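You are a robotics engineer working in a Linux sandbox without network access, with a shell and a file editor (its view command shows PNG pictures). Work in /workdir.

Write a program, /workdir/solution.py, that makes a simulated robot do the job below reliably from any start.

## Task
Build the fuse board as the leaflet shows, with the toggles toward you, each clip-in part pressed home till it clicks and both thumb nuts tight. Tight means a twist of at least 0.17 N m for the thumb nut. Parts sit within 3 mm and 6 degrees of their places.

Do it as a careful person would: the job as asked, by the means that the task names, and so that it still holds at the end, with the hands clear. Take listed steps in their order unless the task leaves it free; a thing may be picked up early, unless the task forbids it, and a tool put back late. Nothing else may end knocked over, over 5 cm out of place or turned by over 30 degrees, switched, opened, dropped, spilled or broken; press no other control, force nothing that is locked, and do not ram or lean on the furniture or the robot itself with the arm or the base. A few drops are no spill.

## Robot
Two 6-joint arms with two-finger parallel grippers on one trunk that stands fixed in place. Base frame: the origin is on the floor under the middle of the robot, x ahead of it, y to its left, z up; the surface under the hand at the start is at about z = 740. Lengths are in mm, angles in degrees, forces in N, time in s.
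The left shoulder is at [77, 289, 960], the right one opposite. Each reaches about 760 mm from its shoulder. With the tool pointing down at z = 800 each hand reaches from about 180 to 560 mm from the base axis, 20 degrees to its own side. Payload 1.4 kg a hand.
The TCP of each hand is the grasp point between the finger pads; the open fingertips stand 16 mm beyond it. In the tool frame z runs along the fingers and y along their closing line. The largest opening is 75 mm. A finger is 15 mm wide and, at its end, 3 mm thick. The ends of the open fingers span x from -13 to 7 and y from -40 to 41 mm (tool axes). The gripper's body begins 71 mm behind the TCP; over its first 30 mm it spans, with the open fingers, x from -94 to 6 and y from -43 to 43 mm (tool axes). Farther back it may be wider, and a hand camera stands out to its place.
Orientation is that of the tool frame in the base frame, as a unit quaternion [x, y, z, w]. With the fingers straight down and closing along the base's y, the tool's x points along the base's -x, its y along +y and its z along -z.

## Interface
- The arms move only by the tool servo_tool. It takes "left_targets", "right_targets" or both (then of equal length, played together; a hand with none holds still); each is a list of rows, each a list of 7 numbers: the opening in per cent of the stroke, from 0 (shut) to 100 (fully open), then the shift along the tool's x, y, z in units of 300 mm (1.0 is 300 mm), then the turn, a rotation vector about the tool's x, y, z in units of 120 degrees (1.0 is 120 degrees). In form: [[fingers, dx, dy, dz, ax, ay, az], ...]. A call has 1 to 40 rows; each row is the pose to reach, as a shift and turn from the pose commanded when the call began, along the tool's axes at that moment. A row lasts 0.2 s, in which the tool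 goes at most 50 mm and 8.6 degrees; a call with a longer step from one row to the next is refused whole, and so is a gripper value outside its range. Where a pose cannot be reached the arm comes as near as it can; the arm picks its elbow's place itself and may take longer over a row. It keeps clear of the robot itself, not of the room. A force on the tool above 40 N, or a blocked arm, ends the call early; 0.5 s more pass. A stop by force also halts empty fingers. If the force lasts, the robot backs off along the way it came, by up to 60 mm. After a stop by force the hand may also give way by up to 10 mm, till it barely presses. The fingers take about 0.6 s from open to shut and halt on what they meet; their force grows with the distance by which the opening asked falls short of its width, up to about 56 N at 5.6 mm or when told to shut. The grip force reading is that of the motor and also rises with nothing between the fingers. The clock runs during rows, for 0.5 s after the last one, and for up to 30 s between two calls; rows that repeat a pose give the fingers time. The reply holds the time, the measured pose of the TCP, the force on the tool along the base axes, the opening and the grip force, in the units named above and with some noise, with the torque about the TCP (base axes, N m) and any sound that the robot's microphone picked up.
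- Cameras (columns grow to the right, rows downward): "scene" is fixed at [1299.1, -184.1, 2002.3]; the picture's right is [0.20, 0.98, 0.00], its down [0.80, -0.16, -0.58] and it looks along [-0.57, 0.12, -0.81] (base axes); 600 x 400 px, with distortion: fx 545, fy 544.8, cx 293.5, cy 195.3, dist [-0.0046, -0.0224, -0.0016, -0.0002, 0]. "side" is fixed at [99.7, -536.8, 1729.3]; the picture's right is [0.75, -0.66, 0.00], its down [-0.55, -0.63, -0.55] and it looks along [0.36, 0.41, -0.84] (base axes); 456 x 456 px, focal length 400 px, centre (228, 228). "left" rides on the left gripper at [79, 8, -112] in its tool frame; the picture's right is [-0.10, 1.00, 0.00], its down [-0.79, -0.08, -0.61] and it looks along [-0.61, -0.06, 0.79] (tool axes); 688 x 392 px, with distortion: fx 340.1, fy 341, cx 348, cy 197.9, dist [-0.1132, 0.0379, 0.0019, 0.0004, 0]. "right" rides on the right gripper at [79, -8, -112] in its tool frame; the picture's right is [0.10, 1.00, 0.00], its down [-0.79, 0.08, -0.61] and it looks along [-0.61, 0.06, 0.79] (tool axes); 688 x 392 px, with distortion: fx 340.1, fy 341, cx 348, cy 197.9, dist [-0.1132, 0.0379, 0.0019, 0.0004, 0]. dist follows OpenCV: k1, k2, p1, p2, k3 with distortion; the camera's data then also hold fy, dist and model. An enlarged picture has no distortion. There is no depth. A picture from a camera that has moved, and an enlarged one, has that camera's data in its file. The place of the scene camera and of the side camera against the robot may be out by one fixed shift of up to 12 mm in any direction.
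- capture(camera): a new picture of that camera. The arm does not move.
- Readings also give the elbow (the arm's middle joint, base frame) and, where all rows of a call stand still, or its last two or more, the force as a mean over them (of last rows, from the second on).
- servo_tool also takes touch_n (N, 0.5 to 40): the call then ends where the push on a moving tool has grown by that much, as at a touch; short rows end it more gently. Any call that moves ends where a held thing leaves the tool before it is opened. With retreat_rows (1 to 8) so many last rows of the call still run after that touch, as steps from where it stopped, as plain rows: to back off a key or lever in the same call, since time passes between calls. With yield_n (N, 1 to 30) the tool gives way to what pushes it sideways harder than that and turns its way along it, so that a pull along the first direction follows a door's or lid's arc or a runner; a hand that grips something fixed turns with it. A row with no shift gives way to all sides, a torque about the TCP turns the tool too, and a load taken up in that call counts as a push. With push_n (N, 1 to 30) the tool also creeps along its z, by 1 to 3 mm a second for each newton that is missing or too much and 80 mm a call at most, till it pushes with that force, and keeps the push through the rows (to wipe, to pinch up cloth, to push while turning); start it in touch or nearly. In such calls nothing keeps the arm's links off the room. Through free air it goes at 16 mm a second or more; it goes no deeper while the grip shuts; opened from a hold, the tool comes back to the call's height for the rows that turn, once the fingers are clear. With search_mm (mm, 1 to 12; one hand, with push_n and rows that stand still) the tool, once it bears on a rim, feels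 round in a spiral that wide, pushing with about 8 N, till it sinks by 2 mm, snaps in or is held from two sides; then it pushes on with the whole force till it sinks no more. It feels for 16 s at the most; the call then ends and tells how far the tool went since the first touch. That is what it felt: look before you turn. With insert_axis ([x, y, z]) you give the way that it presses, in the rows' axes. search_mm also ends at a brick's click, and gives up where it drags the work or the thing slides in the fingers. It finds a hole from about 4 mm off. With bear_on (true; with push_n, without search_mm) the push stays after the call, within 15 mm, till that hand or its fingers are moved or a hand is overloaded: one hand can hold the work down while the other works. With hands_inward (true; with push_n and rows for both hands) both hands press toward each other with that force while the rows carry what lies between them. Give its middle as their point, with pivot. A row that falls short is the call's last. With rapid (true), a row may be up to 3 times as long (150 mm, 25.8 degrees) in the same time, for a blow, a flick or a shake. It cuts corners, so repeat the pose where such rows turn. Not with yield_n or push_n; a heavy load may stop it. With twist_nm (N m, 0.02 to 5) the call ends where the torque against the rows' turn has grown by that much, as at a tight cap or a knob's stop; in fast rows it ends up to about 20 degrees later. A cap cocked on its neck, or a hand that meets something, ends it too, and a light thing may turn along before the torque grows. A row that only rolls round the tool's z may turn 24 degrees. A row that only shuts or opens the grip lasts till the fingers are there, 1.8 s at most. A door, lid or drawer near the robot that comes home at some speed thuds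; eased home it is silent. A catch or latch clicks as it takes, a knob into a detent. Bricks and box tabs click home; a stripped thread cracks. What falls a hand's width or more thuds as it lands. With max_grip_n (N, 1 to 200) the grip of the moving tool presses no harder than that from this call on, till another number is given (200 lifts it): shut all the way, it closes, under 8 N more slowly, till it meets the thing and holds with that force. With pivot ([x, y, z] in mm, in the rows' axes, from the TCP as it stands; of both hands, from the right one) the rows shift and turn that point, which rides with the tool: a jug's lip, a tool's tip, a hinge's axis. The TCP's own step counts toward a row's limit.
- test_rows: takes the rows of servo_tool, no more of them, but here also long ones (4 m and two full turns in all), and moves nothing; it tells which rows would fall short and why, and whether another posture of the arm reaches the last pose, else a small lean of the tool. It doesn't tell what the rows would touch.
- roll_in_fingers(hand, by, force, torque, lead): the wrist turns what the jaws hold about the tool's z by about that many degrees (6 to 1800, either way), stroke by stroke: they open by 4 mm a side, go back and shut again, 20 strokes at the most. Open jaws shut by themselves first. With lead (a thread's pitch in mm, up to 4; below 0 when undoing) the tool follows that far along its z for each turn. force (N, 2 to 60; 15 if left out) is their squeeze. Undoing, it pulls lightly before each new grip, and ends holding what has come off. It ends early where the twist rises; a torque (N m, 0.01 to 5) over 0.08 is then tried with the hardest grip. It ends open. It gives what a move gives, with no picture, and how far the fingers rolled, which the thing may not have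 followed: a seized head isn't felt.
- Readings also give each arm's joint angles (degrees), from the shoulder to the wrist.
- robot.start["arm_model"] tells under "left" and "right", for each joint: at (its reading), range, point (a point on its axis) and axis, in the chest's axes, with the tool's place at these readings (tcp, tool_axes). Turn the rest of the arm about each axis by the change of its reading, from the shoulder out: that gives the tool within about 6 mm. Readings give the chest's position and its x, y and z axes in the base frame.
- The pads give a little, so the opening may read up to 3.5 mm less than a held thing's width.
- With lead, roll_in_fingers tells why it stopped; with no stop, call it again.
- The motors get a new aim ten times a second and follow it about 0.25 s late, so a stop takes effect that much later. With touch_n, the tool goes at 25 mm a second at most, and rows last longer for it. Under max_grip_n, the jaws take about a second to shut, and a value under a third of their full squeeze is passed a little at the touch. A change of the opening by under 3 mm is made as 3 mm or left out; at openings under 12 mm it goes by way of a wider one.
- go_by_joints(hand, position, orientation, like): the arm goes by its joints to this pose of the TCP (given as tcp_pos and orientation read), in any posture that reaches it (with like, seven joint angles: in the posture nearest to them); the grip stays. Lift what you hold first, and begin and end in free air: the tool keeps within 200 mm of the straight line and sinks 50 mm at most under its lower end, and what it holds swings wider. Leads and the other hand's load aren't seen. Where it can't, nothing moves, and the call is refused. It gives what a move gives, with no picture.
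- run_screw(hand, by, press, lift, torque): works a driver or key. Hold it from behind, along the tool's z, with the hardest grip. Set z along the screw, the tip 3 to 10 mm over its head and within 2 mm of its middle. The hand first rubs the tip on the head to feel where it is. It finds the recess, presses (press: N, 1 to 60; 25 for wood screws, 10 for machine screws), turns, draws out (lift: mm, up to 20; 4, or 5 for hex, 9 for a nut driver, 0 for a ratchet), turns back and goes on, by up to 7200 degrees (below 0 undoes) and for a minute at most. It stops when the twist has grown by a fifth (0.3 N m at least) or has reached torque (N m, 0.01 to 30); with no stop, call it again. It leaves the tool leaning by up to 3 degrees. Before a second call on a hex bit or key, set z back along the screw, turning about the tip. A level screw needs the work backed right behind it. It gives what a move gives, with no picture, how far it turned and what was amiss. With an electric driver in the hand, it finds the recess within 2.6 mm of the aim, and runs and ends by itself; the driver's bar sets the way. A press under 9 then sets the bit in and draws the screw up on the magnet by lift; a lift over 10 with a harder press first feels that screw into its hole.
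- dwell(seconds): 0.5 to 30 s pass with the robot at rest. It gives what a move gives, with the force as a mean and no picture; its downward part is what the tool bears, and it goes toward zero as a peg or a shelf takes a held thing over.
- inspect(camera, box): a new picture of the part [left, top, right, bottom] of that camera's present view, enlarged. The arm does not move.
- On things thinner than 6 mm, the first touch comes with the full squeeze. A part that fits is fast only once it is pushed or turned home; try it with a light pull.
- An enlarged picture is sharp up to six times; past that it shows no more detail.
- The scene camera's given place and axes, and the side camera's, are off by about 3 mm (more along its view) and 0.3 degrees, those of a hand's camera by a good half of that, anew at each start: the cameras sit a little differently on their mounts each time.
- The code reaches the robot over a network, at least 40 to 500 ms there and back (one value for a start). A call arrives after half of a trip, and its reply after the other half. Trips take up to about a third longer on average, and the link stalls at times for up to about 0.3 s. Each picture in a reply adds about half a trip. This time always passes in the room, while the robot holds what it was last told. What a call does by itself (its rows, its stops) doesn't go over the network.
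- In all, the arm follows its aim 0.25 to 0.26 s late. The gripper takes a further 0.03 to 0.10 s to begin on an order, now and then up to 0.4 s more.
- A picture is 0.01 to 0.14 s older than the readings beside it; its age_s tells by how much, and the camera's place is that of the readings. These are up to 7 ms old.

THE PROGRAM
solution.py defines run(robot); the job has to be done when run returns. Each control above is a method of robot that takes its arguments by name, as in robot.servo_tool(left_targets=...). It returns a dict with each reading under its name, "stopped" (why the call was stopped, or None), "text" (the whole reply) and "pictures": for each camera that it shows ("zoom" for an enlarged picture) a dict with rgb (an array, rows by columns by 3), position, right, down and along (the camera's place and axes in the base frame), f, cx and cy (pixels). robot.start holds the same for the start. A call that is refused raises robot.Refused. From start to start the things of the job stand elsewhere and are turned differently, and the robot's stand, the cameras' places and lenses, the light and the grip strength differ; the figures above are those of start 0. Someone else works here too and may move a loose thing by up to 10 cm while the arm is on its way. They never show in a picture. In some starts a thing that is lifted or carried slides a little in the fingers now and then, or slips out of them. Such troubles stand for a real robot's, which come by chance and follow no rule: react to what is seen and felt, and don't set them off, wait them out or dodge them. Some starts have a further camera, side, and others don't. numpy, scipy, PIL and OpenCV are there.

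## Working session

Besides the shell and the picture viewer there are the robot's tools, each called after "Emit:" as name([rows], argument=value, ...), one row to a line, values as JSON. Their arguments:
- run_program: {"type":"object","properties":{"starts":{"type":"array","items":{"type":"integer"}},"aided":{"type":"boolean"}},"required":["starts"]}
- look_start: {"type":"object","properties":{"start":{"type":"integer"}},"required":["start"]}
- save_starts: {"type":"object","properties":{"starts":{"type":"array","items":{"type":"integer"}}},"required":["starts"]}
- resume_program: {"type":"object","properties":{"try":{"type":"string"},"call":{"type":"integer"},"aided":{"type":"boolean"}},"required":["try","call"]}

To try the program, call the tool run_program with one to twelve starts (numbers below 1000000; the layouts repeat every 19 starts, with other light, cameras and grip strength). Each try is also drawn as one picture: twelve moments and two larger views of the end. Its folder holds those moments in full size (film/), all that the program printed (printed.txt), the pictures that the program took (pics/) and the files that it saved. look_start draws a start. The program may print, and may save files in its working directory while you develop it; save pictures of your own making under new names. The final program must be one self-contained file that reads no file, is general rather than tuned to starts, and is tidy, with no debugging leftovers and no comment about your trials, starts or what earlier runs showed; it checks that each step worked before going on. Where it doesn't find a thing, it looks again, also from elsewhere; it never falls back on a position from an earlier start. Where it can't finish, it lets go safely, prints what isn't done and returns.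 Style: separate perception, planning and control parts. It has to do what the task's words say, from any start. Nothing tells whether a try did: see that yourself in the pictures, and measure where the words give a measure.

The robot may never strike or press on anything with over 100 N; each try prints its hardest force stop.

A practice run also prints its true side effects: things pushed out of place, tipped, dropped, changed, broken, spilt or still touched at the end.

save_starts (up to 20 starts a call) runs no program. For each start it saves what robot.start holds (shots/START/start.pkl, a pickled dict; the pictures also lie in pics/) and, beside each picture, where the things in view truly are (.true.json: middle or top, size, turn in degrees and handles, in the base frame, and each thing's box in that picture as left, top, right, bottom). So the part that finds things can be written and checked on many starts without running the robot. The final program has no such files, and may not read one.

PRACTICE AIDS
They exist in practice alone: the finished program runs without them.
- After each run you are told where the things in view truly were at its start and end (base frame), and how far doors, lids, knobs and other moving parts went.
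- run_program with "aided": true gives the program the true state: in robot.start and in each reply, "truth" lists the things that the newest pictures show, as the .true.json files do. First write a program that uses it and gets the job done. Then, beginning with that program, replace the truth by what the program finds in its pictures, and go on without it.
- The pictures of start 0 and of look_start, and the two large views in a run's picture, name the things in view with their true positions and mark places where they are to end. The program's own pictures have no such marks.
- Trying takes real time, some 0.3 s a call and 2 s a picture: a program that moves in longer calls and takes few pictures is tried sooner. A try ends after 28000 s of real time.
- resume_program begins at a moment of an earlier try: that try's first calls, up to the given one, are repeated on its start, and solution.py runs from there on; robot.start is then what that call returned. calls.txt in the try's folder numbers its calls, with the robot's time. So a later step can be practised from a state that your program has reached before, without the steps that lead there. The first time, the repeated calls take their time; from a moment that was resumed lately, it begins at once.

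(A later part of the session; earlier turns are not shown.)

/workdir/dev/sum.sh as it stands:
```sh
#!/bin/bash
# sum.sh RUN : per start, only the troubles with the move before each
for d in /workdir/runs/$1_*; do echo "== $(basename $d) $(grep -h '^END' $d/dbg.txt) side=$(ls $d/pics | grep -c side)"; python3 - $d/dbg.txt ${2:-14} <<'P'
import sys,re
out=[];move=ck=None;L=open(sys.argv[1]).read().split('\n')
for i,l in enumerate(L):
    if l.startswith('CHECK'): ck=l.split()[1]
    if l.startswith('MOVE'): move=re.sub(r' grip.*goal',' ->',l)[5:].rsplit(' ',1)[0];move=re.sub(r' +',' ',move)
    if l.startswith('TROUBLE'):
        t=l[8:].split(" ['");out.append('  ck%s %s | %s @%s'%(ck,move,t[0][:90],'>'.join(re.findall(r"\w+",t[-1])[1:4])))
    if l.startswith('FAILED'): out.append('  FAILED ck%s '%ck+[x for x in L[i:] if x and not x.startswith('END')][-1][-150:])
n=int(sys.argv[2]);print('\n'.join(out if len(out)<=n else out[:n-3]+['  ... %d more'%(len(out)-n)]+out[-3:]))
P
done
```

Emit:
run_program(starts=[190,191,192,193,194,196,197,198], aided=true)

```text
start 190: the program ran to its end; ended at 2887 s after 1307 calls; force stops 0; side effects: none; picture: runs/057_start190/film.png
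truly, at the start (base frame, mm): fuse board hood middle [681.0, 383.0, 772.0], turned -62.0 degrees; red toggle main switch middle [704.0, -395.0, 758.0], turned 148.0 degrees; blue toggle safety switch middle [370.0, -522.0, 758.0], turned -96.0 degrees; green toggle breaker middle [506.0, -345.0, 776.0], turned -84.0 degrees; orange toggle breaker middle [446.0, -208.0, 776.0], turned -77.0 degrees; black toggle breaker middle [481.0, -397.0, 776.0], turned -81.0 degrees; black toggle breaker middle [588.0, -390.0, 776.0], turned -90.0 degrees; purple toggle breaker middle [438.0, -269.0, 776.0], turned -67.0 degrees; yellow toggle breaker middle [462.0, -446.0, 776.0], turned -97.0 degrees; end stop middle [600.0, -248.0, 745.0], turned -64.0 degrees; end stop middle [532.0, -199.0, 745.0], turned 172.0 degrees; blue terminal bar middle [273.0, -298.0, 747.0], turned -95.0 degrees; green terminal bar middle [338.0, -160.0, 747.0], turned -74.0 degrees; cable grommet middle [292.0, 272.0, 752.0], turned 15.0 degrees; cable grommet middle [251.0, 376.0, 752.0], turned 55.0 degrees; cable grommet middle [357.0, 3.0, 752.0], turned 35.0 degrees
truly, at the end (base frame, mm): fuse board hood middle [485.0, 0.0, 789.0], turned -90.0 degrees; red toggle main switch middle [485.0, 72.0, 796.0], turned -91.0 degrees; blue toggle safety switch middle [485.0, 36.0, 796.0], turned -91.0 degrees; green toggle breaker middle [485.0, 9.0, 796.0], turned -90.0 degrees; orange toggle breaker middle [485.0, -9.0, 796.0], turned -90.0 degrees; black toggle breaker middle [485.0, -27.0, 796.0], turned -90.0 degrees; black toggle breaker middle [485.0, -45.0, 796.0], turned -90.0 degrees; purple toggle breaker middle [485.0, -63.0, 796.0], turned -90.0 degrees; yellow toggle breaker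 middle [485.0, -81.0, 796.0], turned -90.0 degrees; end stop middle [485.0, -96.0, 777.0], turned -90.0 degrees; end stop middle [485.0, 96.0, 777.0], turned 90.0 degrees; blue terminal bar middle [413.0, 46.0, 769.0], turned 90.0 degrees; green terminal bar middle [413.0, -50.0, 769.0], turned 89.0 degrees; thumb nut middle [421.0, 112.0, 815.0], turned 11.0 degrees; thumb nut middle [549.0, -112.0, 815.0], turned 37.0 degrees; clear window cover middle [485.0, 0.0, 822.0], turned 90.0 degrees
The fuse board is built.

start 191: the program ran to its end; ended at 3133 s after 1413 calls; force stops 0; side effects: none; picture: runs/057_start191/film.png
truly, at the start (base frame, mm): fuse board hood middle [686.0, 352.0, 772.0], turned -112.0 degrees; red toggle main switch middle [397.0, -534.0, 758.0], turned 87.0 degrees; blue toggle safety switch middle [514.0, -577.0, 758.0], turned -135.0 degrees; green toggle breaker middle [477.0, -399.0, 776.0], turned -72.0 degrees; orange toggle breaker middle [572.0, -317.0, 776.0], turned -119.0 degrees; black toggle breaker middle [426.0, -461.0, 776.0], turned -100.0 degrees; black toggle breaker middle [610.0, -412.0, 776.0], turned -111.0 degrees; purple toggle breaker middle [440.0, -245.0, 776.0], turned -107.0 degrees; yellow toggle breaker middle [632.0, -518.0, 776.0], turned -55.0 degrees; end stop middle [636.0, -240.0, 745.0], turned -54.0 degrees; end stop middle [622.0, -26.0, 745.0], turned 179.0 degrees; blue terminal bar middle [299.0, -307.0, 747.0], turned -153.0 degrees; green terminal bar middle [379.0, -340.0, 747.0], turned -96.0 degrees; cable grommet middle [338.0, 10.0, 752.0], turned -111.0 degrees; cable grommet middle [525.0, 131.0, 752.0], turned -124.0 degrees; cable grommet middle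 [306.0, 328.0, 752.0], turned 102.0 degrees
truly, at the end (base frame, mm): fuse board hood middle [485.0, -49.0, 789.0], turned 90.0 degrees; red toggle main switch middle [485.0, 22.0, 796.0], turned -90.0 degrees; blue toggle safety switch middle [485.0, -14.0, 796.0], turned -90.0 degrees; green toggle breaker middle [485.0, -41.0, 796.0], turned -90.0 degrees; orange toggle breaker middle [485.0, -59.0, 796.0], turned -90.0 degrees; black toggle breaker middle [485.0, -77.0, 796.0], turned -90.0 degrees; black toggle breaker middle [485.0, -95.0, 796.0], turned -90.0 degrees; purple toggle breaker middle [485.0, -113.0, 796.0], turned -90.0 degrees; yellow toggle breaker middle [485.0, -131.0, 795.0], turned -90.0 degrees; end stop middle [485.0, -145.0, 777.0], turned -90.0 degrees; end stop middle [485.0, 46.0, 777.0], turned 91.0 degrees; blue terminal bar middle [413.0, -4.0, 769.0], turned -90.0 degrees; cable grommet middle [553.0, 10.0, 770.0], turned -62.0 degrees; cable grommet middle [553.0, -50.0, 770.0], turned 144.0 degrees; cable grommet middle [553.0, -110.0, 770.0], turned -169.0 degrees; thumb nut middle [421.0, 62.0, 815.0], turned 135.0 degrees
The fuse board is built.

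start 192: the program ran to its end; ended at 3571 s after 1654 calls; force stops 0; side effects: none; picture: runs/057_start192/film.png
truly, at the start (base frame, mm): fuse board hood middle [706.0, 386.0, 772.0], turned 97.0 degrees; red toggle main switch middle [652.0, 97.0, 758.0], turned 155.0 degrees; blue toggle safety switch middle [484.0, -471.0, 758.0], turned 4.0 degrees; green toggle breaker middle [486.0, -312.0, 776.0], turned -80.0 degrees; orange toggle breaker middle [592.0, -176.0, 776.0], turned -83.0 degrees; black toggle breaker middle [468.0, -362.0, 776.0], turned -85.0 degrees; black toggle breaker middle [726.0, -294.0, 776.0], turned -86.0 degrees; purple toggle breaker middle [492.0, -271.0, 776.0], turned -92.0 degrees; yellow toggle breaker middle [653.0, -414.0, 776.0], turned -79.0 degrees; end stop middle [678.0, -143.0, 745.0], turned -32.0 degrees; end stop middle [280.0, 26.0, 745.0], turned -43.0 degrees; blue terminal bar middle [374.0, -199.0, 747.0], turned 30.0 degrees; green terminal bar middle [261.0, -153.0, 747.0], turned 94.0 degrees; cable grommet middle [375.0, 491.0, 752.0], turned -135.0 degrees; cable grommet middle [395.0, 226.0, 752.0], turned -20.0 degrees; cable grommet middle [335.0, 109.0, 752.0], turned 86.0 degrees
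truly, at the end (base frame, mm): fuse board hood middle [486.0, 51.0, 789.0], turned 90.0 degrees; red toggle main switch middle [485.0, 122.0, 796.0], turned -90.0 degrees; blue toggle safety switch middle [485.0, 86.0, 796.0], turned -90.0 degrees; green toggle breaker middle [485.0, 59.0, 796.0], turned -90.0 degrees; orange toggle breaker middle [485.0, 41.0, 796.0], turned -90.0 degrees; black toggle breaker middle [485.0, 23.0, 796.0], turned -90.0 degrees; black toggle breaker middle [485.0, 5.0, 796.0], turned -90.0 degrees; purple toggle breaker middle [485.0, -13.0, 796.0], turned -90.0 degrees; yellow toggle breaker middle [485.0, -31.0, 796.0], turned -90.0 degrees; end stop middle [485.0, -45.0, 777.0], turned -90.0 degrees; end stop middle [485.0, 146.0, 777.0], turned 90.0 degrees; blue terminal bar middle [413.0, 96.0, 769.0], turned 90.0 degrees; green terminal bar middle [413.0, 0.0, 769.0], turned -90.0 degrees; cable grommet middle [553.0, -10.0, 770.0], turned -14.0 degrees; cable grommet middle [553.0, 50.0, 770.0], turned 126.0 degrees; thumb nut middle [549.0, -62.0, 815.0], turned -41.0 degrees
The fuse board is built.

start 193: the program ran to its end; ended at 2834 s after 1442 calls; force stops 0; side effects: none; picture: runs/057_start193/film.png
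truly, at the start (base frame, mm): fuse board hood middle [667.0, 325.0, 772.0], turned -90.0 degrees; red toggle main switch middle [776.0, -394.0, 758.0], turned 87.0 degrees; blue toggle safety switch middle [343.0, -337.0, 758.0], turned 36.0 degrees; green toggle breaker middle [466.0, -349.0, 776.0], turned -111.0 degrees; orange toggle breaker middle [546.0, -256.0, 776.0], turned -98.0 degrees; black toggle breaker middle [569.0, -346.0, 776.0], turned -85.0 degrees; black toggle breaker middle [670.0, -294.0, 776.0], turned -96.0 degrees; purple toggle breaker middle [426.0, -254.0, 776.0], turned -88.0 degrees; yellow toggle breaker middle [671.0, -418.0, 776.0], turned -59.0 degrees; end stop middle [407.0, -187.0, 745.0], turned 137.0 degrees; end stop middle [338.0, -80.0, 745.0], turned -32.0 degrees; blue terminal bar middle [558.0, -191.0, 747.0], turned 41.0 degrees; green terminal bar middle [351.0, -438.0, 747.0], turned -12.0 degrees; cable grommet middle [328.0, 17.0, 752.0], turned 27.0 degrees; cable grommet middle [374.0, 121.0, 752.0], turned -37.0 degrees; cable grommet middle [696.0, 119.0, 752.0], turned -158.0 degrees
truly, at the end (base frame, mm): fuse board hood middle [535.0, 1.0, 789.0], turned -90.0 degrees; red toggle main switch middle [535.0, 72.0, 796.0], turned -90.0 degrees; blue toggle safety switch middle [535.0, 36.0, 796.0], turned -90.0 degrees; green toggle breaker middle [535.0, 9.0, 796.0], turned -90.0 degrees; orange toggle breaker middle [535.0, -9.0, 796.0], turned -90.0 degrees; black toggle breaker middle [535.0, -27.0, 796.0], turned -90.0 degrees; black toggle breaker middle [535.0, -45.0, 796.0], turned -91.0 degrees; purple toggle breaker middle [535.0, -63.0, 796.0], turned -91.0 degrees; yellow toggle breaker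 middle [535.0, -81.0, 796.0], turned -91.0 degrees; end stop middle [535.0, 96.0, 777.0], turned -90.0 degrees; end stop middle [535.0, -96.0, 777.0], turned -90.0 degrees; blue terminal bar middle [463.0, 46.0, 769.0], turned 90.0 degrees; green terminal bar middle [463.0, -50.0, 769.0], turned 90.0 degrees; cable grommet middle [603.0, 0.0, 770.0], turned 66.0 degrees; cable grommet middle [603.0, 60.0, 770.0], turned -48.0 degrees; cable grommet middle [603.0, -60.0, 770.0], turned -153.0 degrees
Stopped: no way to move a part was found.
Not fitted: thumb nut, clear cover.

start 194: the program ran to its end; ended at 3013 s after 1477 calls; force stops 0; side effects: none; picture: runs/057_start194/film.png
truly, at the start (base frame, mm): fuse board hood middle [749.0, 315.0, 772.0], turned 33.0 degrees; red toggle main switch middle [641.0, -168.0, 758.0], turned 17.0 degrees; blue toggle safety switch middle [656.0, -294.0, 776.0], turned -61.0 degrees; green toggle breaker middle [370.0, -322.0, 776.0], turned -86.0 degrees; orange toggle breaker middle [518.0, -306.0, 776.0], turned -87.0 degrees; black toggle breaker middle [460.0, -485.0, 776.0], turned -95.0 degrees; black toggle breaker middle [491.0, -410.0, 776.0], turned -60.0 degrees; purple toggle breaker middle [481.0, -348.0, 776.0], turned -90.0 degrees; yellow toggle breaker middle [724.0, -485.0, 776.0], turned -123.0 degrees; end stop middle [318.0, -55.0, 745.0], turned 178.0 degrees; end stop middle [624.0, -52.0, 745.0], turned 48.0 degrees; blue terminal bar middle [296.0, -142.0, 747.0], turned -12.0 degrees; green terminal bar middle [316.0, -429.0, 747.0], turned -92.0 degrees; cable grommet middle [289.0, 126.0, 752.0], turned -5.0 degrees; cable grommet middle [516.0, 171.0,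 752.0], turned 49.0 degrees; cable grommet middle [444.0, 123.0, 752.0], turned -22.0 degrees
truly, at the end (base frame, mm): fuse board hood middle [486.0, -49.0, 789.0], turned -90.0 degrees; red toggle main switch middle [485.0, 22.0, 796.0], turned -90.0 degrees; blue toggle safety switch middle [485.0, -14.0, 796.0], turned -90.0 degrees; green toggle breaker middle [485.0, -41.0, 796.0], turned -90.0 degrees; orange toggle breaker middle [485.0, -59.0, 796.0], turned -90.0 degrees; black toggle breaker middle [485.0, -77.0, 796.0], turned -90.0 degrees; black toggle breaker middle [485.0, -95.0, 796.0], turned -90.0 degrees; purple toggle breaker middle [485.0, -113.0, 796.0], turned -90.0 degrees; yellow toggle breaker middle [485.0, -131.0, 796.0], turned -90.0 degrees; end stop middle [485.0, 46.0, 777.0], turned 91.0 degrees; end stop middle [485.0, -146.0, 777.0], turned -90.0 degrees; blue terminal bar middle [413.0, -4.0, 769.0], turned 90.0 degrees; green terminal bar middle [413.0, -100.0, 769.0], turned 90.0 degrees; cable grommet middle [553.0, -50.0, 770.0], turned -38.0 degrees; cable grommet middle [553.0, 10.0, 770.0], turned 15.0 degrees; cable grommet middle [553.0, -110.0, 770.0], turned -102.0 degrees
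Stopped: no way to move a part was found.
Not fitted: thumb nut, clear cover.

start 196: the program ran to its end; ended at 3468 s after 1474 calls; force stops 0; side effects: none; picture: runs/057_start196/film.png
truly, at the start (base frame, mm): fuse board hood middle [738.0, 322.0, 772.0], turned 174.0 degrees; red toggle main switch middle [587.0, -271.0, 758.0], turned -33.0 degrees; blue toggle safety switch middle [665.0, -117.0, 758.0], turned -14.0 degrees; green toggle breaker middle [439.0, -341.0, 776.0], turned -89.0 degrees; orange toggle breaker middle [450.0, -232.0, 776.0], turned -110.0 degrees; black toggle breaker middle [365.0, -411.0, 776.0], turned -73.0 degrees; black toggle breaker middle [473.0, -390.0, 776.0], turned -87.0 degrees; purple toggle breaker middle [475.0, -305.0, 776.0], turned -89.0 degrees; yellow toggle breaker middle [680.0, -440.0, 776.0], turned -79.0 degrees; end stop middle [619.0, -370.0, 745.0], turned -95.0 degrees; end stop middle [270.0, -80.0, 745.0], turned 100.0 degrees; blue terminal bar middle [282.0, -333.0, 747.0], turned -25.0 degrees; green terminal bar middle [519.0, -174.0, 747.0], turned -167.0 degrees; cable grommet middle [650.0, 57.0, 752.0], turned -19.0 degrees; cable grommet middle [658.0, 162.0, 752.0], turned 144.0 degrees; cable grommet middle [284.0, 235.0, 752.0], turned 142.0 degrees
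truly, at the end (base frame, mm): fuse board hood middle [484.0, 1.0, 789.0], turned 90.0 degrees; red toggle main switch middle [485.0, 72.0, 796.0], turned -90.0 degrees; blue toggle safety switch middle [485.0, 36.0, 796.0], turned -90.0 degrees; green toggle breaker middle [485.0, 9.0, 796.0], turned -90.0 degrees; orange toggle breaker middle [485.0, -9.0, 796.0], turned -90.0 degrees; black toggle breaker middle [485.0, -27.0, 796.0], turned -90.0 degrees; black toggle breaker middle [485.0, -45.0, 796.0], turned -90.0 degrees; purple toggle breaker middle [485.0, -63.0, 796.0], turned -90.0 degrees; yellow toggle breaker middle [485.0, -81.0, 796.0], turned -90.0 degrees; end stop middle [485.0, -95.0, 777.0], turned -90.0 degrees; end stop middle [485.0, 96.0, 777.0], turned 90.0 degrees; blue terminal bar middle [413.0, 46.0, 769.0], turned 90.0 degrees; green terminal bar middle [413.0, -50.0, 769.0], turned 90.0 degrees; cable grommet middle [553.0, -60.0, 770.0], turned -39.0 degrees; cable grommet middle [553.0, 0.0, 770.0], turned 90.0 degrees; cable grommet middle [553.0, 60.0, 770.0], turned 177.0 degrees
The fuse board is built.

start 197: the program ran to its end; ended at 3134 s after 1483 calls; force stops 0; side effects: none; picture: runs/057_start197/film.png
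truly, at the start (base frame, mm): fuse board hood middle [774.0, 390.0, 772.0], turned -105.0 degrees; red toggle main switch middle [377.0, 34.0, 776.0], turned 142.0 degrees; blue toggle safety switch middle [650.0, -203.0, 758.0], turned 125.0 degrees; green toggle breaker middle [541.0, -289.0, 776.0], turned -87.0 degrees; orange toggle breaker middle [489.0, -150.0, 776.0], turned -105.0 degrees; black toggle breaker middle [499.0, -352.0, 776.0], turned -98.0 degrees; black toggle breaker middle [653.0, -336.0, 776.0], turned -81.0 degrees; purple toggle breaker middle [458.0, -201.0, 776.0], turned -100.0 degrees; yellow toggle breaker middle [720.0, -418.0, 776.0], turned -74.0 degrees; end stop middle [419.0, -270.0, 745.0], turned -91.0 degrees; end stop middle [721.0, -32.0, 745.0], turned 151.0 degrees; blue terminal bar middle [255.0, -187.0, 747.0], turned 124.0 degrees; green terminal bar middle [271.0, -381.0, 747.0], turned 71.0 degrees; cable grommet middle [336.0, 256.0, 752.0], turned 137.0 degrees; cable grommet middle [425.0, 365.0, 752.0], turned 44.0 degrees; cable grommet middle [584.0, 530.0, 752.0], turned -144.0 degrees
truly, at the end (base frame, mm): fuse board hood middle [535.0, 51.0, 789.0], turned 90.0 degrees; red toggle main switch middle [535.0, 122.0, 796.0], turned -90.0 degrees; blue toggle safety switch middle [535.0, 86.0, 796.0], turned -91.0 degrees; green toggle breaker middle [535.0, 59.0, 796.0], turned -90.0 degrees; orange toggle breaker middle [535.0, 41.0, 796.0], turned -90.0 degrees; black toggle breaker middle [535.0, 23.0, 796.0], turned -90.0 degrees; black toggle breaker middle [535.0, 5.0, 796.0], turned -90.0 degrees; purple toggle breaker middle [535.0, -13.0, 796.0], turned -90.0 degrees; yellow toggle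 breaker middle [535.0, -31.0, 796.0], turned -90.0 degrees; end stop middle [535.0, 146.0, 777.0], turned 90.0 degrees; end stop middle [535.0, -46.0, 777.0], turned -90.0 degrees; blue terminal bar middle [463.0, 96.0, 769.0], turned -89.0 degrees; green terminal bar middle [463.0, 0.0, 769.0], turned 90.0 degrees; cable grommet middle [603.0, 110.0, 770.0], turned -15.0 degrees; cable grommet middle [603.0, 50.0, 770.0], turned 167.0 degrees; thumb nut middle [599.0, -62.0, 815.0], turned 149.0 degrees
The fuse board is built.

start 198: the program ran to its end; ended at 2890 s after 1333 calls; force stops 0; side effects: none; picture: runs/057_start198/film.png
truly, at the start (base frame, mm): fuse board hood middle [652.0, 327.0, 772.0], turned -1.0 degrees; red toggle main switch middle [465.0, -506.0, 758.0], turned 31.0 degrees; blue toggle safety switch middle [665.0, -64.0, 758.0], turned -51.0 degrees; green toggle breaker middle [396.0, -361.0, 776.0], turned -75.0 degrees; orange toggle breaker middle [449.0, -265.0, 776.0], turned -91.0 degrees; black toggle breaker middle [409.0, -417.0, 776.0], turned -83.0 degrees; black toggle breaker middle [542.0, -411.0, 776.0], turned -89.0 degrees; purple toggle breaker middle [582.0, -184.0, 776.0], turned -71.0 degrees; yellow toggle breaker middle [637.0, -457.0, 776.0], turned -95.0 degrees; end stop middle [311.0, -130.0, 745.0], turned 28.0 degrees; end stop middle [658.0, 78.0, 745.0], turned -82.0 degrees; blue terminal bar middle [677.0, -180.0, 747.0], turned 64.0 degrees; green terminal bar middle [534.0, -293.0, 747.0], turned -92.0 degrees; cable grommet middle [275.0, 441.0, 752.0], turned 49.0 degrees; cable grommet middle [235.0, 382.0, 752.0], turned 122.0 degrees; cable grommet middle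 [374.0, 366.0, 752.0], turned -137.0 degrees
truly, at the end (base frame, mm): fuse board hood middle [485.0, 0.0, 789.0], turned -90.0 degrees; red toggle main switch middle [485.0, 72.0, 796.0], turned -90.0 degrees; blue toggle safety switch middle [485.0, 36.0, 796.0], turned -90.0 degrees; green toggle breaker middle [485.0, 9.0, 796.0], turned -90.0 degrees; orange toggle breaker middle [485.0, -9.0, 796.0], turned -90.0 degrees; black toggle breaker middle [485.0, -27.0, 796.0], turned -90.0 degrees; black toggle breaker middle [485.0, -45.0, 796.0], turned -90.0 degrees; purple toggle breaker middle [485.0, -63.0, 796.0], turned -90.0 degrees; yellow toggle breaker middle [485.0, -81.0, 796.0], turned -90.0 degrees; end stop middle [485.0, -96.0, 777.0], turned -90.0 degrees; end stop middle [485.0, 96.0, 777.0], turned 90.0 degrees; blue terminal bar middle [413.0, 46.0, 769.0], turned -89.0 degrees; green terminal bar middle [413.0, -50.0, 769.0], turned 90.0 degrees; cable grommet middle [553.0, 0.0, 770.0], turned -56.0 degrees; cable grommet middle [553.0, -60.0, 770.0], turned 55.0 degrees; cable grommet middle [553.0, 60.0, 770.0], turned -172.0 degrees
The fuse board is built.
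```

```bash
cd /workdir; dev/sum.sh 057 12
```

```text
== 057_start190 END rss 412 cpu 333 side=2
  ck1008 thumb nut right seat 5.6 at [376. 260.] -> [ 547.7 -112. 809. ] | the thumb nut is not where it was @attempt>carry_out>take
  ck1026 thumb nut right seat 4.6 at [ 312. -303.] -> [ 547.7 -112. 809. ] | the thumb nut lies otherwise than was thought @attempt>carry_out>take
== 057_start191 END rss 417 cpu 355 side=2
  ck286 grommet right seat 3.6 at [ 277. -167.] -> [ 553.4 -109.4 756.9] | the grommet is not where it was @attempt>carry_out>take
  ck790 end stop right set down 8.9 at [ 640. -245.] -> [ 292. -324.4 744.9] | the end stop lies otherwise than was thought @attempt>carry_out>take
  ck1046 thumb nut right seat 6.1 at [495. 184.] -> [ 549.7 -161.4 808.9] | the thumb nut lies otherwise than was thought @attempt>carry_out>take
  ck1092 thumb nut right seat 4.7 at [308. 255.] -> [ 549.7 -161.4 808.9] | the thumb nut did not catch its thread @attempt>carry_out>start_nut
  ck1114 thumb nut right seat 4.2 at [ 562. -158.] -> [ 549.7 -161.4 808.9] | the thumb nut did not catch its thread @attempt>carry_out>start_nut
== 057_start192 END rss 408 cpu 390 side=2
  ck653 black breaker right set down 6.8 at [ 725. -295.] -> [ 463.6 -408.2 740. ] | the black breaker does not sit in the fingers as it should @attempt>carry_out>take
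  ck671 black breaker right set down 2.5 at [ 722. -296.] -> [ 393.6 -408.2 745. ] | the black breaker does not sit in the fingers as it should @attempt>carry_out>set_down
  ck674 black breaker right set down 2.5 at [ 394. -409.] -> [323.6 291.8 745. ] | stopped in row 10 (right hand): the arm was blocked; the commanded pose is now the measure @attempt>carry_out>set_down
  ck808 yellow breaker right set down 5.3 at [ 652. -414.] -> [ 428.6 -443.2 740. ] | the right hand does not get to the part @attempt>carry_out>take
  ck949 clear cover left set down 1.9 at [527. 333.] -> [282.3 10.7 740. ] | the clear cover has slipped from the fingers @attempt>carry_out>set_down
  ck1022 hood left drag 24.3 at [664. 398.] -> [545.2 378.5 739.7] | stopped in row 4 (left hand): the arm was blocked (hand on something outside); the command @attempt>carry_out>drag
  ck1081 hood left seat 1.5 at [575. 388.] -> [484.4 50.7 757. ] | the hood did not go down @attempt>carry_out>lay_on
  ck1106 hood left seat 4.0 at [488. 50.] -> [484.4 50.7 757. ] | the hood did not go down @attempt>carry_out>lay_on
  ck1311 thumb nut left seat 7.8 at [254. 374.] -> [548.3 -61.3 809. ] | the thumb nut does not sit in the fingers as it should @attempt>carry_out>take
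  ck1322 thumb nut left set down 7.2 at [258. 377.] -> [ 310. -240.8 740.1] | the thumb nut does not sit in the fingers as it should @attempt>carry_out>set_down
  ck1574 clear cover left seat 2.9 at [299. 21.] -> [484.3 50.7 807. ] | the fingers did not close on the clear cover as they should @attempt>carry_out>take
  ck1590 clear cover left seat 3.3 at [303. 15.] -> [484.3 50.7 807. ] | the fingers did not close on the clear cover as they should @attempt>carry_out>take
== 057_start193 END rss 409 cpu 367 side=2
  ck229 grommet left set down 13.5 at [695. 119.] -> [310.7 201.3 740. ] | the fingers did not close on the grommet as they should @attempt>carry_out>take
  ck812 end stop right set down 7.0 at [338. -81.] -> [ 346.8 -258.7 744.9] | the end stop has slipped from the fingers @attempt>carry_out>set_down
  ck902 hood left seat 1.9 at [580. 318.] -> [534.4 0.3 756.9] | the hood did not go down @attempt>carry_out>lay_on
  ck1126 thumb nut right seat 5.9 at [269. -10.] -> [ 598.4 -111.6 809.1] | the thumb nut has slipped from the fingers @attempt>carry_out>start_nut
  ck1142 thumb nut right seat 5.9 at [256. 48.] -> [ 598.4 -111.6 809.1] | the thumb nut has slipped from the fingers @attempt>carry_out>take
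  ck1179 thumb nut right screw down 6.5 at [ 598. -112.] -> [ 598.4 -111.6 809.1] | the thumb nut is not on its stud @attempt>carry_out>screw_down
  ck1270 thumb nut right screw down 6.5 at [ 598. -112.] -> [ 598.4 -111.6 809.1] | no way to move a part was found @attempt
  ck1326 thumb nut right screw down 6.5 at [ 598. -112.] -> [ 598.4 -111.6 809.1] | no way to move a part was found @attempt
  ck1382 thumb nut right screw down 6.5 at [ 598. -112.] -> [ 598.4 -111.6 809.1] | no way to move a part was found @attempt
== 057_start194 END rss 415 cpu 374 side=2
  ckNone end stop left drag 28.3 at [627. -48.] -> [642.8 115.7 744.8] | the end stop lies otherwise than was thought @attempt>carry_out>drag
  ck288 grommet right seat 4.6 at [441. 124.] -> [ 552. -110.4 757.1] | the fingers did not close on the grommet as they should @attempt>carry_out>take
  ck299 grommet left set down 6.2 at [443. 121.] -> [275. 150.6 740. ] | the grommet is not where it was @attempt>carry_out>take
  ck689 purple breaker right seat 2.3 at [ 480. -348.] -> [ 484. -113.4 758.7] | the purple breaker has slipped from the fingers @attempt>carry_out>take
  ck744 yellow breaker right set down 5.3 at [ 724. -486.] -> [ 498.2 -404.4 740. ] | the yellow breaker is not where it was @attempt>carry_out>take
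  ck756 yellow breaker right set down 5.4 at [ 724. -485.] -> [ 498.2 -404.4 740. ] | the yellow breaker lies otherwise than was thought @attempt>carry_out>take
  ck760 yellow breaker right set down 6.1 at [ 722. -484.] -> [ 498.2 -404.4 740. ] | the yellow breaker lies otherwise than was thought @attempt>carry_out>take
  ck764 yellow breaker right set down 6.2 at [ 722. -484.] -> [ 498.2 -404.4 740. ] | the yellow breaker lies otherwise than was thought @attempt>carry_out>take
  ck767 yellow breaker right set down 6.6 at [ 724. -485.] -> [ 498.2 -404.4 740. ] | the yellow breaker lies otherwise than was thought @attempt>carry_out>take
  ... 3 more
  ck1278 thumb nut right screw down 5.9 at [ 548. -162.] -> [ 548. -162.3 809.2] | no way to move a part was found @attempt
  ck1341 thumb nut right screw down 5.9 at [ 548. -162.] -> [ 548. -162.3 809.2] | no way to move a part was found @attempt
  ck1404 thumb nut right screw down 5.9 at [ 548. -162.] -> [ 548. -162.3 809.2] | no way to move a part was found @attempt
== 057_start196 END rss 414 cpu 294 side=2
  ck107 blue terminal bar left seat 0.4 at [338. 2.] -> [412.3 47.3 757.1] | the blue terminal bar did not click @attempt>carry_out>clip_in
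  ck375 red main switch right set down 7.6 at [ 586. -270.] -> [ 271.6 -277.3 757.8] | the red main switch does not sit in the fingers as it should @attempt>carry_out>take
  ck868 thumb nut left screw down 4.0 at [420. 113.] -> [420.3 113.2 809.2] | the thumb nut is not on its stud @attempt>carry_out>screw_down
  ck1273 clear cover left seat 3.5 at [421. 319.] -> [484.2 1.2 807. ] | the clear cover lies otherwise than was thought @attempt>carry_out>take
  ck1292 clear cover left seat 3.7 at [422. 326.] -> [484.2 1.2 807. ] | the clear cover does not sit in the fingers as it should @attempt>carry_out>clip_in
  ck1327 clear cover left seat 6.0 at [482. -3.] -> [484.2 1.2 807. ] | the clear cover does not sit in the fingers as it should @attempt>carry_out>clip_in
  ck1353 clear cover left seat 5.9 at [422. 382.] -> [484.2 1.2 807. ] | the clear cover did not click @attempt>carry_out>clip_in
== 057_start197 END rss 430 cpu 427 side=2
  ckNone end stop left drag 36.3 at [720. -33.] -> [753. 107. 744.9] | the end stop is not where it was @attempt>carry_out>drag
  ck250 green terminal bar left seat 1.7 at [377. 81.] -> [460.9 -0.4 756.9] | the green terminal bar did not click @attempt>carry_out>clip_in
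  ck840 end stop right seat 7.6 at [ 666. -202.] -> [532.7 -45.8 758.6] | the end stop does not sit in the fingers as it should @attempt>carry_out>clip_in
  ck849 end stop right seat 8.7 at [526. -50.] -> [532.7 -45.8 758.6] | the end stop does not sit in the fingers as it should @attempt>carry_out>clip_in
  ck858 end stop right seat 5.3 at [ 356. -258.] -> [532.7 -45.8 758.6] | the fingers did not close on the end stop as they should @attempt>carry_out>take
  ck879 end stop right set down 6.2 at [ 354. -266.] -> [ 459.4 -295.4 740. ] | the end stop is not where it was @attempt>carry_out>take
  ck902 end stop right seat 5.3 at [ 378. -258.] -> [532.7 -45.8 758.6] | the end stop did not click @attempt>carry_out>clip_in
  ck1208 thumb nut right seat 5.9 at [ 348. -250.] -> [596.5 -63. 809.2] | the thumb nut lies otherwise than was thought @attempt>carry_out>take
  ck1244 thumb nut right seat 6.0 at [ 350. -240.] -> [596.5 -63. 809.2] | the thumb nut does not sit in the fingers as it should @attempt>carry_out>take
== 057_start198 END rss 413 cpu 326 side=2
  ck226 green terminal bar left seat 2.1 at [338. 1.] -> [411.6 -50.6 757.1] | the green terminal bar did not click @attempt>carry_out>clip_in
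  ck424 end stop left seat 5.3 at [382. 496.] -> [483.4 94.5 758.4] | the end stop is not where it was @attempt>carry_out>take
  ck1064 thumb nut left set down 9.1 at [459. 212.] -> [ 310. -292.1 740.1] | the thumb nut lies otherwise than was thought @attempt>carry_out>take
  ck1067 thumb nut left set down 9.4 at [469. 205.] -> [ 310. -292.1 740.1] | the thumb nut lies otherwise than was thought @attempt>carry_out>take
  ck1070 thumb nut left set down 10.0 at [461. 200.] -> [ 310. -292.1 740.1] | the thumb nut lies otherwise than was thought @attempt>carry_out>take
  ck1073 thumb nut right seat 5.1 at [ 310. -299.] -> [ 547.7 -112.4 809.2] | the thumb nut lies otherwise than was thought @attempt>carry_out>take
```

```bash
cd /workdir; cat dev/log.sh dev/m.py | head -30; for s in 193:1142 194:1150 196:830; do d=runs/057_start${s%:*}; echo == $d; grep -n "is not on its stud" -B14 -A8 $d/dbg.txt | cut -c1-190 | grep -v "anchor\|settle" ; done
```

```text
#!/bin/bash
# log.sh RUN [from] : condensed debug log
grep -v "refit\|register\|settle\|CHECK\|  grip \|match\|reach \[" /workdir/runs/$1*/dbg.txt -h | cut -c1-${3:-150} | tail -n +${2:-1}
import cv2,numpy as np,sys,glob
# m.py RUN cols idx... -> /tmp/m.jpg
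d=glob.glob('/workdir/runs/%03d_*'%int(sys.argv[1]) if sys.argv[1].isdigit() else '/workdir/runs/'+sys.argv[1])[0];c=int(sys.argv[2]);ims=[]
w=min(740,1500//c);h=w*430//740
for a in sys.argv[3:]:
    im=cv2.imread(d+('/v%03d.jpg'%int(a) if a.isdigit() else '/'+a));k=min(w/im.shape[1],h/im.shape[0]);im=cv2.resize(im,None,fx=k,fy=k,interpolation=cv2.INTER_AREA)
    b=np.zeros((h,w,3),'u1');b[:im.shape[0],:im.shape[1]]=im[:h,:w];cv2.putText(b,a,(3,12),0,.45,(0,255,255),1);ims.append(b)
while len(ims)%c: ims.append(ims[0]*0)
cv2.imwrite('/tmp/m.jpg',np.vstack([np.hstack(ims[i:i+c]) for i in range(0,len(ims),c)]))
== runs/057_start193
734-    refit [ 0.1  0.1 -0.  -0.  -0.2  0. ] None
735-    measured [ 0.5  1.  55.3  0.2  0.2 40.3]
736-    at [ 0.9 -0.3 14.5 -0.   0.1 39.8] [1.0, 0.1, 2.1] [ 13.  51.  72.  22.  63. -32.]
737-    register [-0.4  0.4 -0.   0.   0.3  0.2] v279
738-    refit [ 0.   0.  -0.  -0.  -0.1  0. ] None
739-    measured [ 1.  -0.8 14.8 -0.2  0.2 39.5]
740-    at [ 1.6 -3.7  7.4 -0.7 -0.  39.9] [-2.0, -1.8, 6.6] 
741-    at [ -0.2   6.4  11.6   1.5   0.7 -45.5] [-4.0, -3.3, -1.7] 
744-    grip right (37.0,) 37.0 0.0
745-MOVE thumb nut right screw down 6.5 at [ 598. -112.] grip [ 7.1  0.  16.3] [-0.7  0.  -0.7] [ 0.7  0.  -0.7] 24 goal [ 598.4 -111.6  809.1] 7s
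747-    register [ 0.6 -0.3  0.7 -0.2 -0.2  0.2] v281
748:TROUBLE the thumb nut is not on its stud ['step', 'attempt', 'carry_out', 'screw_down']
749-stock [('clco', 447, 505)]
750-    search thumb nut [ 598. -112.  815.] -> [ 598. -112.  815.] [ 0. -0.  1.] None
751-CHECKPOINT 1270 t 2552.3
752-TROUBLE no way to move a part was found ['step', 'attempt']
753-stock [('clco', 447, 505)]
754-CHECKPOINT 1326 t 2644.6
755-TROUBLE no way to move a part was found ['step', 'attempt']
756-stock [('clco', 447, 505)]
== runs/057_start194
711-    refit [ 0. -0.  0.  0. -0. -0.] None
712-    measured [ -1.    0.3  15.8   0.3   0.2 -29.8]
714-    register [ 0.2 -0.2 -0.2  0.  -0.   0.1] v272
715-    refit [ 0.  -0.   0.  -0.1  0.   0. ] None
716-    measured [  0.3  -0.3  14.   -0.2   0.1 -30.4]
717-    at [  1.3  -2.2   6.6  -0.7  -0.4 -30.4] [0.1, -0.2, 8.9] 
718-    at [   0.8    1.7    7.3    0.3    0.4 -129.9] [3.0, 0.8, 2.8] 
721-    grip right (35.4,) 35.4 0.1
722-MOVE thumb nut right screw down 5.9 at [ 548. -162.] grip [ 6.3  0.  17.2] [-0.6  0.  -0.8] [ 0.8  0.  -0.6] 24 goal [ 548.  -162.3  809.2] 10s
724-    register [-0.3 -1.  -0.1 -0.1 -0.5 -0. ] v274
725:TROUBLE the thumb nut is not on its stud ['step', 'attempt', 'carry_out', 'screw_down']
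726-stock [('clco', 462, 352)]
727-    search thumb nut [ 548. -162.  815.] -> [ 548. -162.  815.] [-0. -0.  1.] None
728-CHECKPOINT 1278 t 2669.5
729-TROUBLE no way to move a part was found ['step', 'attempt']
730-stock [('clco', 462, 352)]
731-CHECKPOINT 1341 t 2776.5
732-TROUBLE no way to move a part was found ['step', 'attempt']
733-stock [('clco', 462, 352)]
== runs/057_start196
571-    refit [ 0. -0. -0.  0.  0.  0.] None
572-    measured [ -1.4  -1.6  12.5  -0.2   0.3 110.2]
574-    register [-0.2 -0.2  0.2  0.   0.1  0. ] v241
575-    refit [ 0. -0. -0.  0.  0. -0.] None
576-    measured [ -0.1  -0.5  13.1  -0.1   0.1 109.8]
577-    at [ -0.4  -1.4   7.3  -0.1   0.4 109.9] [-0.3, 0.8, 6.9] 
578-    at [ -0.6   1.4   8.8   0.3   0.2 -24.6] [3.3, -3.8, -1.1] 
581-    grip left (35.2,) 35.5 0.0
582-MOVE thumb nut left screw down 4.0 at [420. 113.] grip [-0.2  0.  17.4] [ 0.1  0.  -1. ] [1.  0.  0.1] 24 goal [420.3 113.2 809.2] 14s
584-    register [-1.6 -0.1  0.2  0.1 -0.1  0. ] v243
585:TROUBLE the thumb nut is not on its stud ['step', 'attempt', 'carry_out', 'screw_down']
586-    search thumb nut [420. 113. 815.] -> [353. 224. 746.] [-0.  0.  1.] None
587-CHECKPOINT 909 t 2050.3
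588-MOVE thumb nut left seat 4.1 at [524. 415.] grip [ 0.2  0.  19.7] [-0.1  0.  -1. ] [-1.   0.   0.1] 24 goal [420.3 113.2 809.2] 10s
591-    reach [ 0.2 -0.6 -0.3  0.2  0.1 -0.4] q [-22.  55.  78.  46.  83. 102.]
592-    grip left (0, 25) 22.6 24.1
593-    refit [-0.1 -0.  -0.3  0.3  0.3  0.1] None
```

```bash
cd /workdir; python3 - <<'EOF'
import cv2,numpy as np
ims=[]
for d,ns in (('193',(279,281,282)),('194',(272,274,275)),('196',(241,243,244))):
    row=[cv2.resize(cv2.imread(f'runs/057_start{d}/v{n:03d}.jpg'),(560,320)) for n in ns];ims.append(np.hstack(row))
cv2.imwrite('/tmp/m.jpg',np.vstack(ims))
EOF
```

```text
(no output)
```

View /tmp/m.jpg

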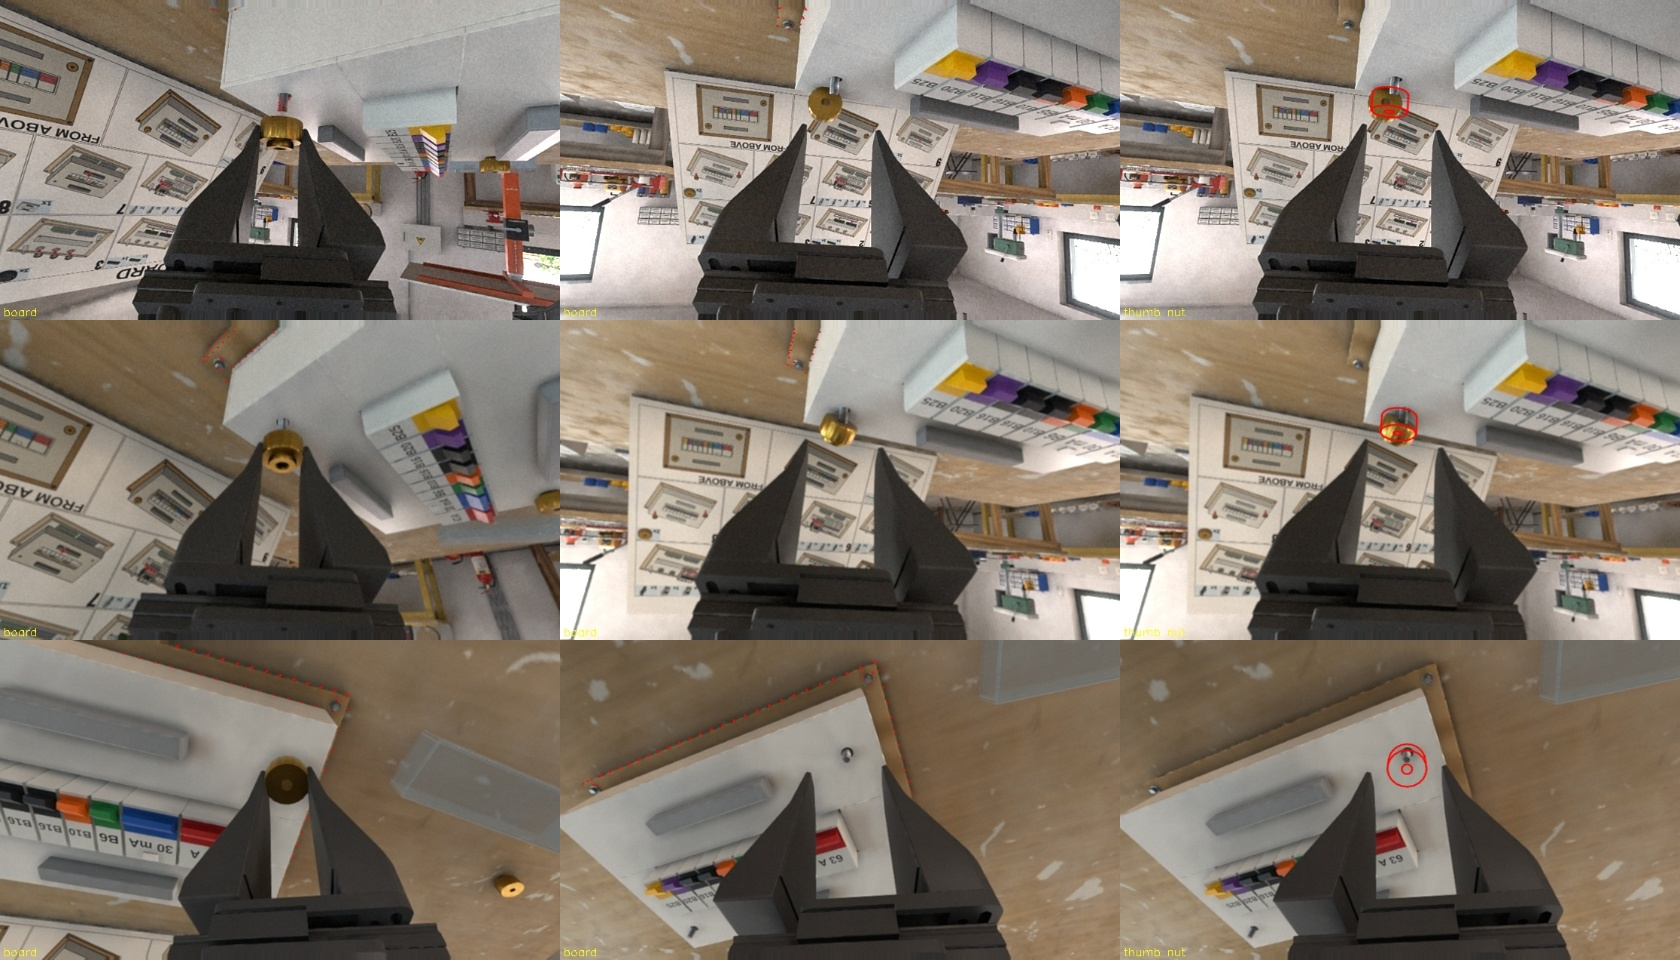

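```bash
cd /workdir; for s in 193 194 196 190 191; do echo == $s; grep -n "thumb nut" runs/057_start$s/dbg.txt | cut -c1-170 | head -12; done; ls runs/057_start194/pics | tail -3
```

```text
== 193
608:STEP 16 thumb nut
609:MOVE thumb nut left seat 3.6 at [415. 401.] grip [-1.   0.  19.7] [ 0.  0. -1.] [-1.  0. -0.] 24 goal [470.3 112.3 808.7] 16s
632:MOVE thumb nut left screw down 4.1 at [470. 112.] grip [-1.   0.  17.3] [ 0.  0. -1.] [-1.  0. -0.] 24 goal [470.3 112.3 808.7] 12s
695:STEP 17 thumb nut
696:MOVE thumb nut right seat 5.9 at [269. -10.] grip [-7.1  0.  18.7] [ 0.7  0.  -0.7] [-0.7  0.  -0.7] 24 goal [ 598.4 -111.6  809.1] 10s
704:TROUBLE the thumb nut has slipped from the fingers ['step', 'attempt', 'carry_out', 'start_nut', 'hover_over', 'travel', 'route', 'follow', 'send']
707:    search thumb nut [278.   1. 906.] -> [256.  48. 746.] [-0. -0.  1.] None
709:MOVE thumb nut right seat 5.9 at [256.  48.] grip [-7.1  0.  18.7] [ 0.7  0.  -0.7] [-0.7  0.  -0.7] 24 goal [ 598.4 -111.6  809.1] 8s
715:TROUBLE the thumb nut has slipped from the fingers ['step', 'attempt', 'carry_out', 'take', 'lift', 'move', 'follow', 'send']
718:    search thumb nut [256.  47. 789.] -> [267.  27. 746.] [-0.  0.  1.] None
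720:MOVE thumb nut right seat 6.1 at [267.  27.] grip [-7.1  0.  18.7] [ 0.7  0.  -0.7] [-0.7  0.  -0.7] 24 goal [ 598.4 -111.6  809.1] 10s
745:MOVE thumb nut right screw down 6.5 at [ 598. -112.] grip [ 7.1  0.  16.3] [-0.7  0.  -0.7] [ 0.7  0.  -0.7] 24 goal [ 598.4 -111.6  809.1] 7s
== 194
569:STEP 16 thumb nut
570:MOVE thumb nut left seat 3.6 at [401. 505.] grip [-1.   0.  19.7] [ 0.  0. -1.] [-1.  0. -0.] 24 goal [419.9  61.6 808.8] 18s
597:MOVE thumb nut left screw down 4.1 at [420.  62.] grip [ 1.   0.  17.3] [ 0.  0. -1.] [1. 0. 0.] 24 goal [419.9  61.6 808.8] 15s
660:STEP 17 thumb nut
661:MOVE thumb nut right seat 4.9 at [324.  38.] grip [ 4.4  0.  20.9] [-0.4  0.  -0.9] [ 0.9  0.  -0.4] 24 goal [ 548.  -162.3  809.2] 12s
667:TROUBLE the thumb nut has slipped from the fingers ['step', 'attempt', 'carry_out', 'take', 'lift', 'move', 'follow', 'send']
670:    search thumb nut [327.  37. 785.] -> [345.  64. 746.] [ 0. -0.  1.] None
672:MOVE thumb nut right seat 4.9 at [345.  64.] grip [-4.4  0.  20.9] [ 0.4  0.  -0.9] [-0.9  0.  -0.4] 24 goal [ 548.  -162.3  809.2] 10s
698:TROUBLE the thumb nut did not catch its thread ['step', 'attempt', 'carry_out', 'start_nut']
700:MOVE thumb nut right seat 5.1 at [ 554. -161.] grip [-4.9  0.1 21.3] [ 0.4  0.  -0.9] [-0.9  0.  -0.4] 23.4 goal [ 548.  -162.3  809.2] 5s
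722:MOVE thumb nut right screw down 5.9 at [ 548. -162.] grip [ 6.3  0.  17.2] [-0.6  0.  -0.8] [ 0.8  0.  -0.6] 24 goal [ 548.  -162.3  809.2] 10s
725:TROUBLE the thumb nut is not on its stud ['step', 'attempt', 'carry_out', 'screw_down']
== 196
554:STEP 16 thumb nut
555:MOVE thumb nut left seat 3.4 at [310. 371.] grip [-0.2  0.  19.7] [ 0.1  0.  -1. ] [1.  0.  0.1] 24 goal [420.3 113.2 809.2] 12s
582:MOVE thumb nut left screw down 4.0 at [420. 113.] grip [-0.2  0.  17.4] [ 0.1  0.  -1. ] [1.  0.  0.1] 24 goal [420.3 113.2 809.2] 14s
585:TROUBLE the thumb nut is not on its stud ['step', 'attempt', 'carry_out', 'screw_down']
586:    search thumb nut [420. 113. 815.] -> [353. 224. 746.] [-0.  0.  1.] None
588:MOVE thumb nut left seat 4.1 at [524. 415.] grip [ 0.2  0.  19.7] [-0.1  0.  -1. ] [-1.   0.   0.1] 24 goal [420.3 113.2 809.2] 10s
607:MOVE thumb nut left screw down 4.5 at [420. 113.] grip [-2.2  0.  17.1] [ 0.1  0.  -1. ] [-1.   0.  -0.1] 24 goal [420.3 113.2 809.2] 11s
670:STEP 17 thumb nut
671:MOVE thumb nut right seat 5.2 at [353. 224.] grip [-6.3  0.  19.5] [ 0.6  0.  -0.8] [-0.8  0.  -0.6] 24 goal [ 548.1 -110.9  808.8] 8s
698:MOVE thumb nut right screw down 5.7 at [ 548. -111.] grip [ 6.3  0.  17.2] [-0.6  0.  -0.8] [ 0.8  0.  -0.6] 24 goal [ 548.1 -110.9  808.8] 9s
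== 190
533:STEP 16 thumb nut
534:MOVE thumb nut left seat 3.4 at [361. 320.] grip [ 0.2  0.  19.7] [-0.1  0.  -1. ] [-1.   0.   0.1] 24 goal [419.9 112.1 808.9] 14s
561:MOVE thumb nut left screw down 4.0 at [420. 112.] grip [-0.2  0.  17.4] [ 0.1  0.  -1. ] [1.  0.  0.1] 24 goal [419.9 112.1 808.9] 15s
623:STEP 17 thumb nut
624:MOVE thumb nut right seat 5.6 at [376. 260.] grip [-7.1  0.  18.7] [ 0.7  0.  -0.7] [-0.7  0.  -0.7] 24 goal [ 547.7 -112.   809. ] 7s
626:TROUBLE the thumb nut is not where it was ['step', 'attempt', 'carry_out', 'take', 'approach', 'relocate']
627:    search thumb nut [376. 260. 746.] -> [380. 262. 746.] [-0. -0.  1.] None
629:MOVE thumb nut left set down 8.3 at [380. 262.] grip [-7.1  0.  18.7] [ 0.7  0.  -0.7] [-0.7  0.  -0.7] 24 goal [ 310.  -291.5  740.1] 10s
639:MOVE thumb nut right seat 4.6 at [ 312. -303.] grip [-3.3  0.  19.1] [ 0.3  0.  -1. ] [-1.   0.  -0.3] 24 goal [ 547.7 -112.   809. ] 6s
641:TROUBLE the thumb nut lies otherwise than was thought ['step', 'attempt', 'carry_out', 'take', 'approach']
643:MOVE thumb nut right seat 4.7 at [ 313. -290.] grip [ 3.3  0.  19.1] [-0.3  0.  -1. ] [ 1.   0.  -0.3] 24 goal [ 547.7 -112.   809. ] 5s
666:MOVE thumb nut right screw down 5.3 at [ 548. -112.] grip [-5.4  0.  18. ] [ 0.5  0.  -0.9] [-0.9  0.  -0.5] 24 goal [ 547.7 -112.   809. ] 9s
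== 191
544:STEP 16 thumb nut
545:MOVE thumb nut left seat 3.5 at [346. 473.] grip [ 0.2  0.  19.7] [-0.1  0.  -1. ] [-1.   0.   0.1] 24 goal [420.6  62.  808.8] 12s
568:MOVE thumb nut left screw down 4.1 at [421.  62.] grip [ 1.   0.  17.3] [ 0.  0. -1.] [1. 0. 0.] 24 goal [420.6  62.  808.8] 16s
631:STEP 17 thumb nut
632:MOVE thumb nut right seat 6.1 at [495. 184.] grip [-7.1  0.  19.9] [ 0.7  0.  -0.7] [-0.7  0.  -0.7] 24 goal [ 549.7 -161.4  808.9] 12s
634:TROUBLE the thumb nut lies otherwise than was thought ['step', 'attempt', 'carry_out', 'take', 'approach']
636:MOVE thumb nut left set down 6.7 at [505. 186.] grip [-1.   0.  19.7] [ 0.  0. -1.] [-1.  0. -0.] 24 goal [310.  253.8 740.1] 9s
646:MOVE thumb nut right seat 4.7 at [308. 255.] grip [-6.3  0.  19.5] [ 0.6  0.  -0.8] [-0.8  0.  -0.6] 24 goal [ 549.7 -161.4  808.9] 5s
668:TROUBLE the thumb nut did not catch its thread ['step', 'attempt', 'carry_out', 'start_nut']
670:MOVE thumb nut right seat 4.2 at [ 562. -158.] grip [-6.1  0.1 18.6] [ 0.6  0.  -0.8] [-0.8  0.  -0.6] 23.5 goal [ 549.7 -161.4  808.9] 4s
691:TROUBLE the thumb nut did not catch its thread ['step', 'attempt', 'carry_out', 'start_nut']
693:MOVE thumb nut right set down 3.8 at [ 556. -161.] grip [-5.9  0.1 18.4] [ 0.6 -0.  -0.8] [-0.8 -0.  -0.6] 23.5 goal [ 555.  -551.2  740.1] 4s
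990_zoom.png
991_zoom.json
991_zoom.png
```

```bash
cd /workdir; python3 - <<'EOF'
import cv2,numpy as np
ims=[]
for d,ns in (('193',(278,280,282)),('194',(271,273,275)),('196',(240,242,244))):
    row=[cv2.resize(cv2.imread(f'runs/057_start{d}/v{n:03d}.jpg'),(560,320)) for n in ns[:2]]
    im=cv2.imread(f'runs/057_start{d}/v{ns[2]-1:03d}.jpg');c={'193':(350,135),'194':(370,140),'196':(670,325)}[d]
    row.append(cv2.resize(im[c[1]-40:c[1]+40,c[0]-70:c[0]+70],(560,320),interpolation=cv2.INTER_CUBIC));ims.append(np.hstack(row))
cv2.imwrite('/tmp/m.jpg',np.vstack(ims))
EOF
```

```text
(no output)
```

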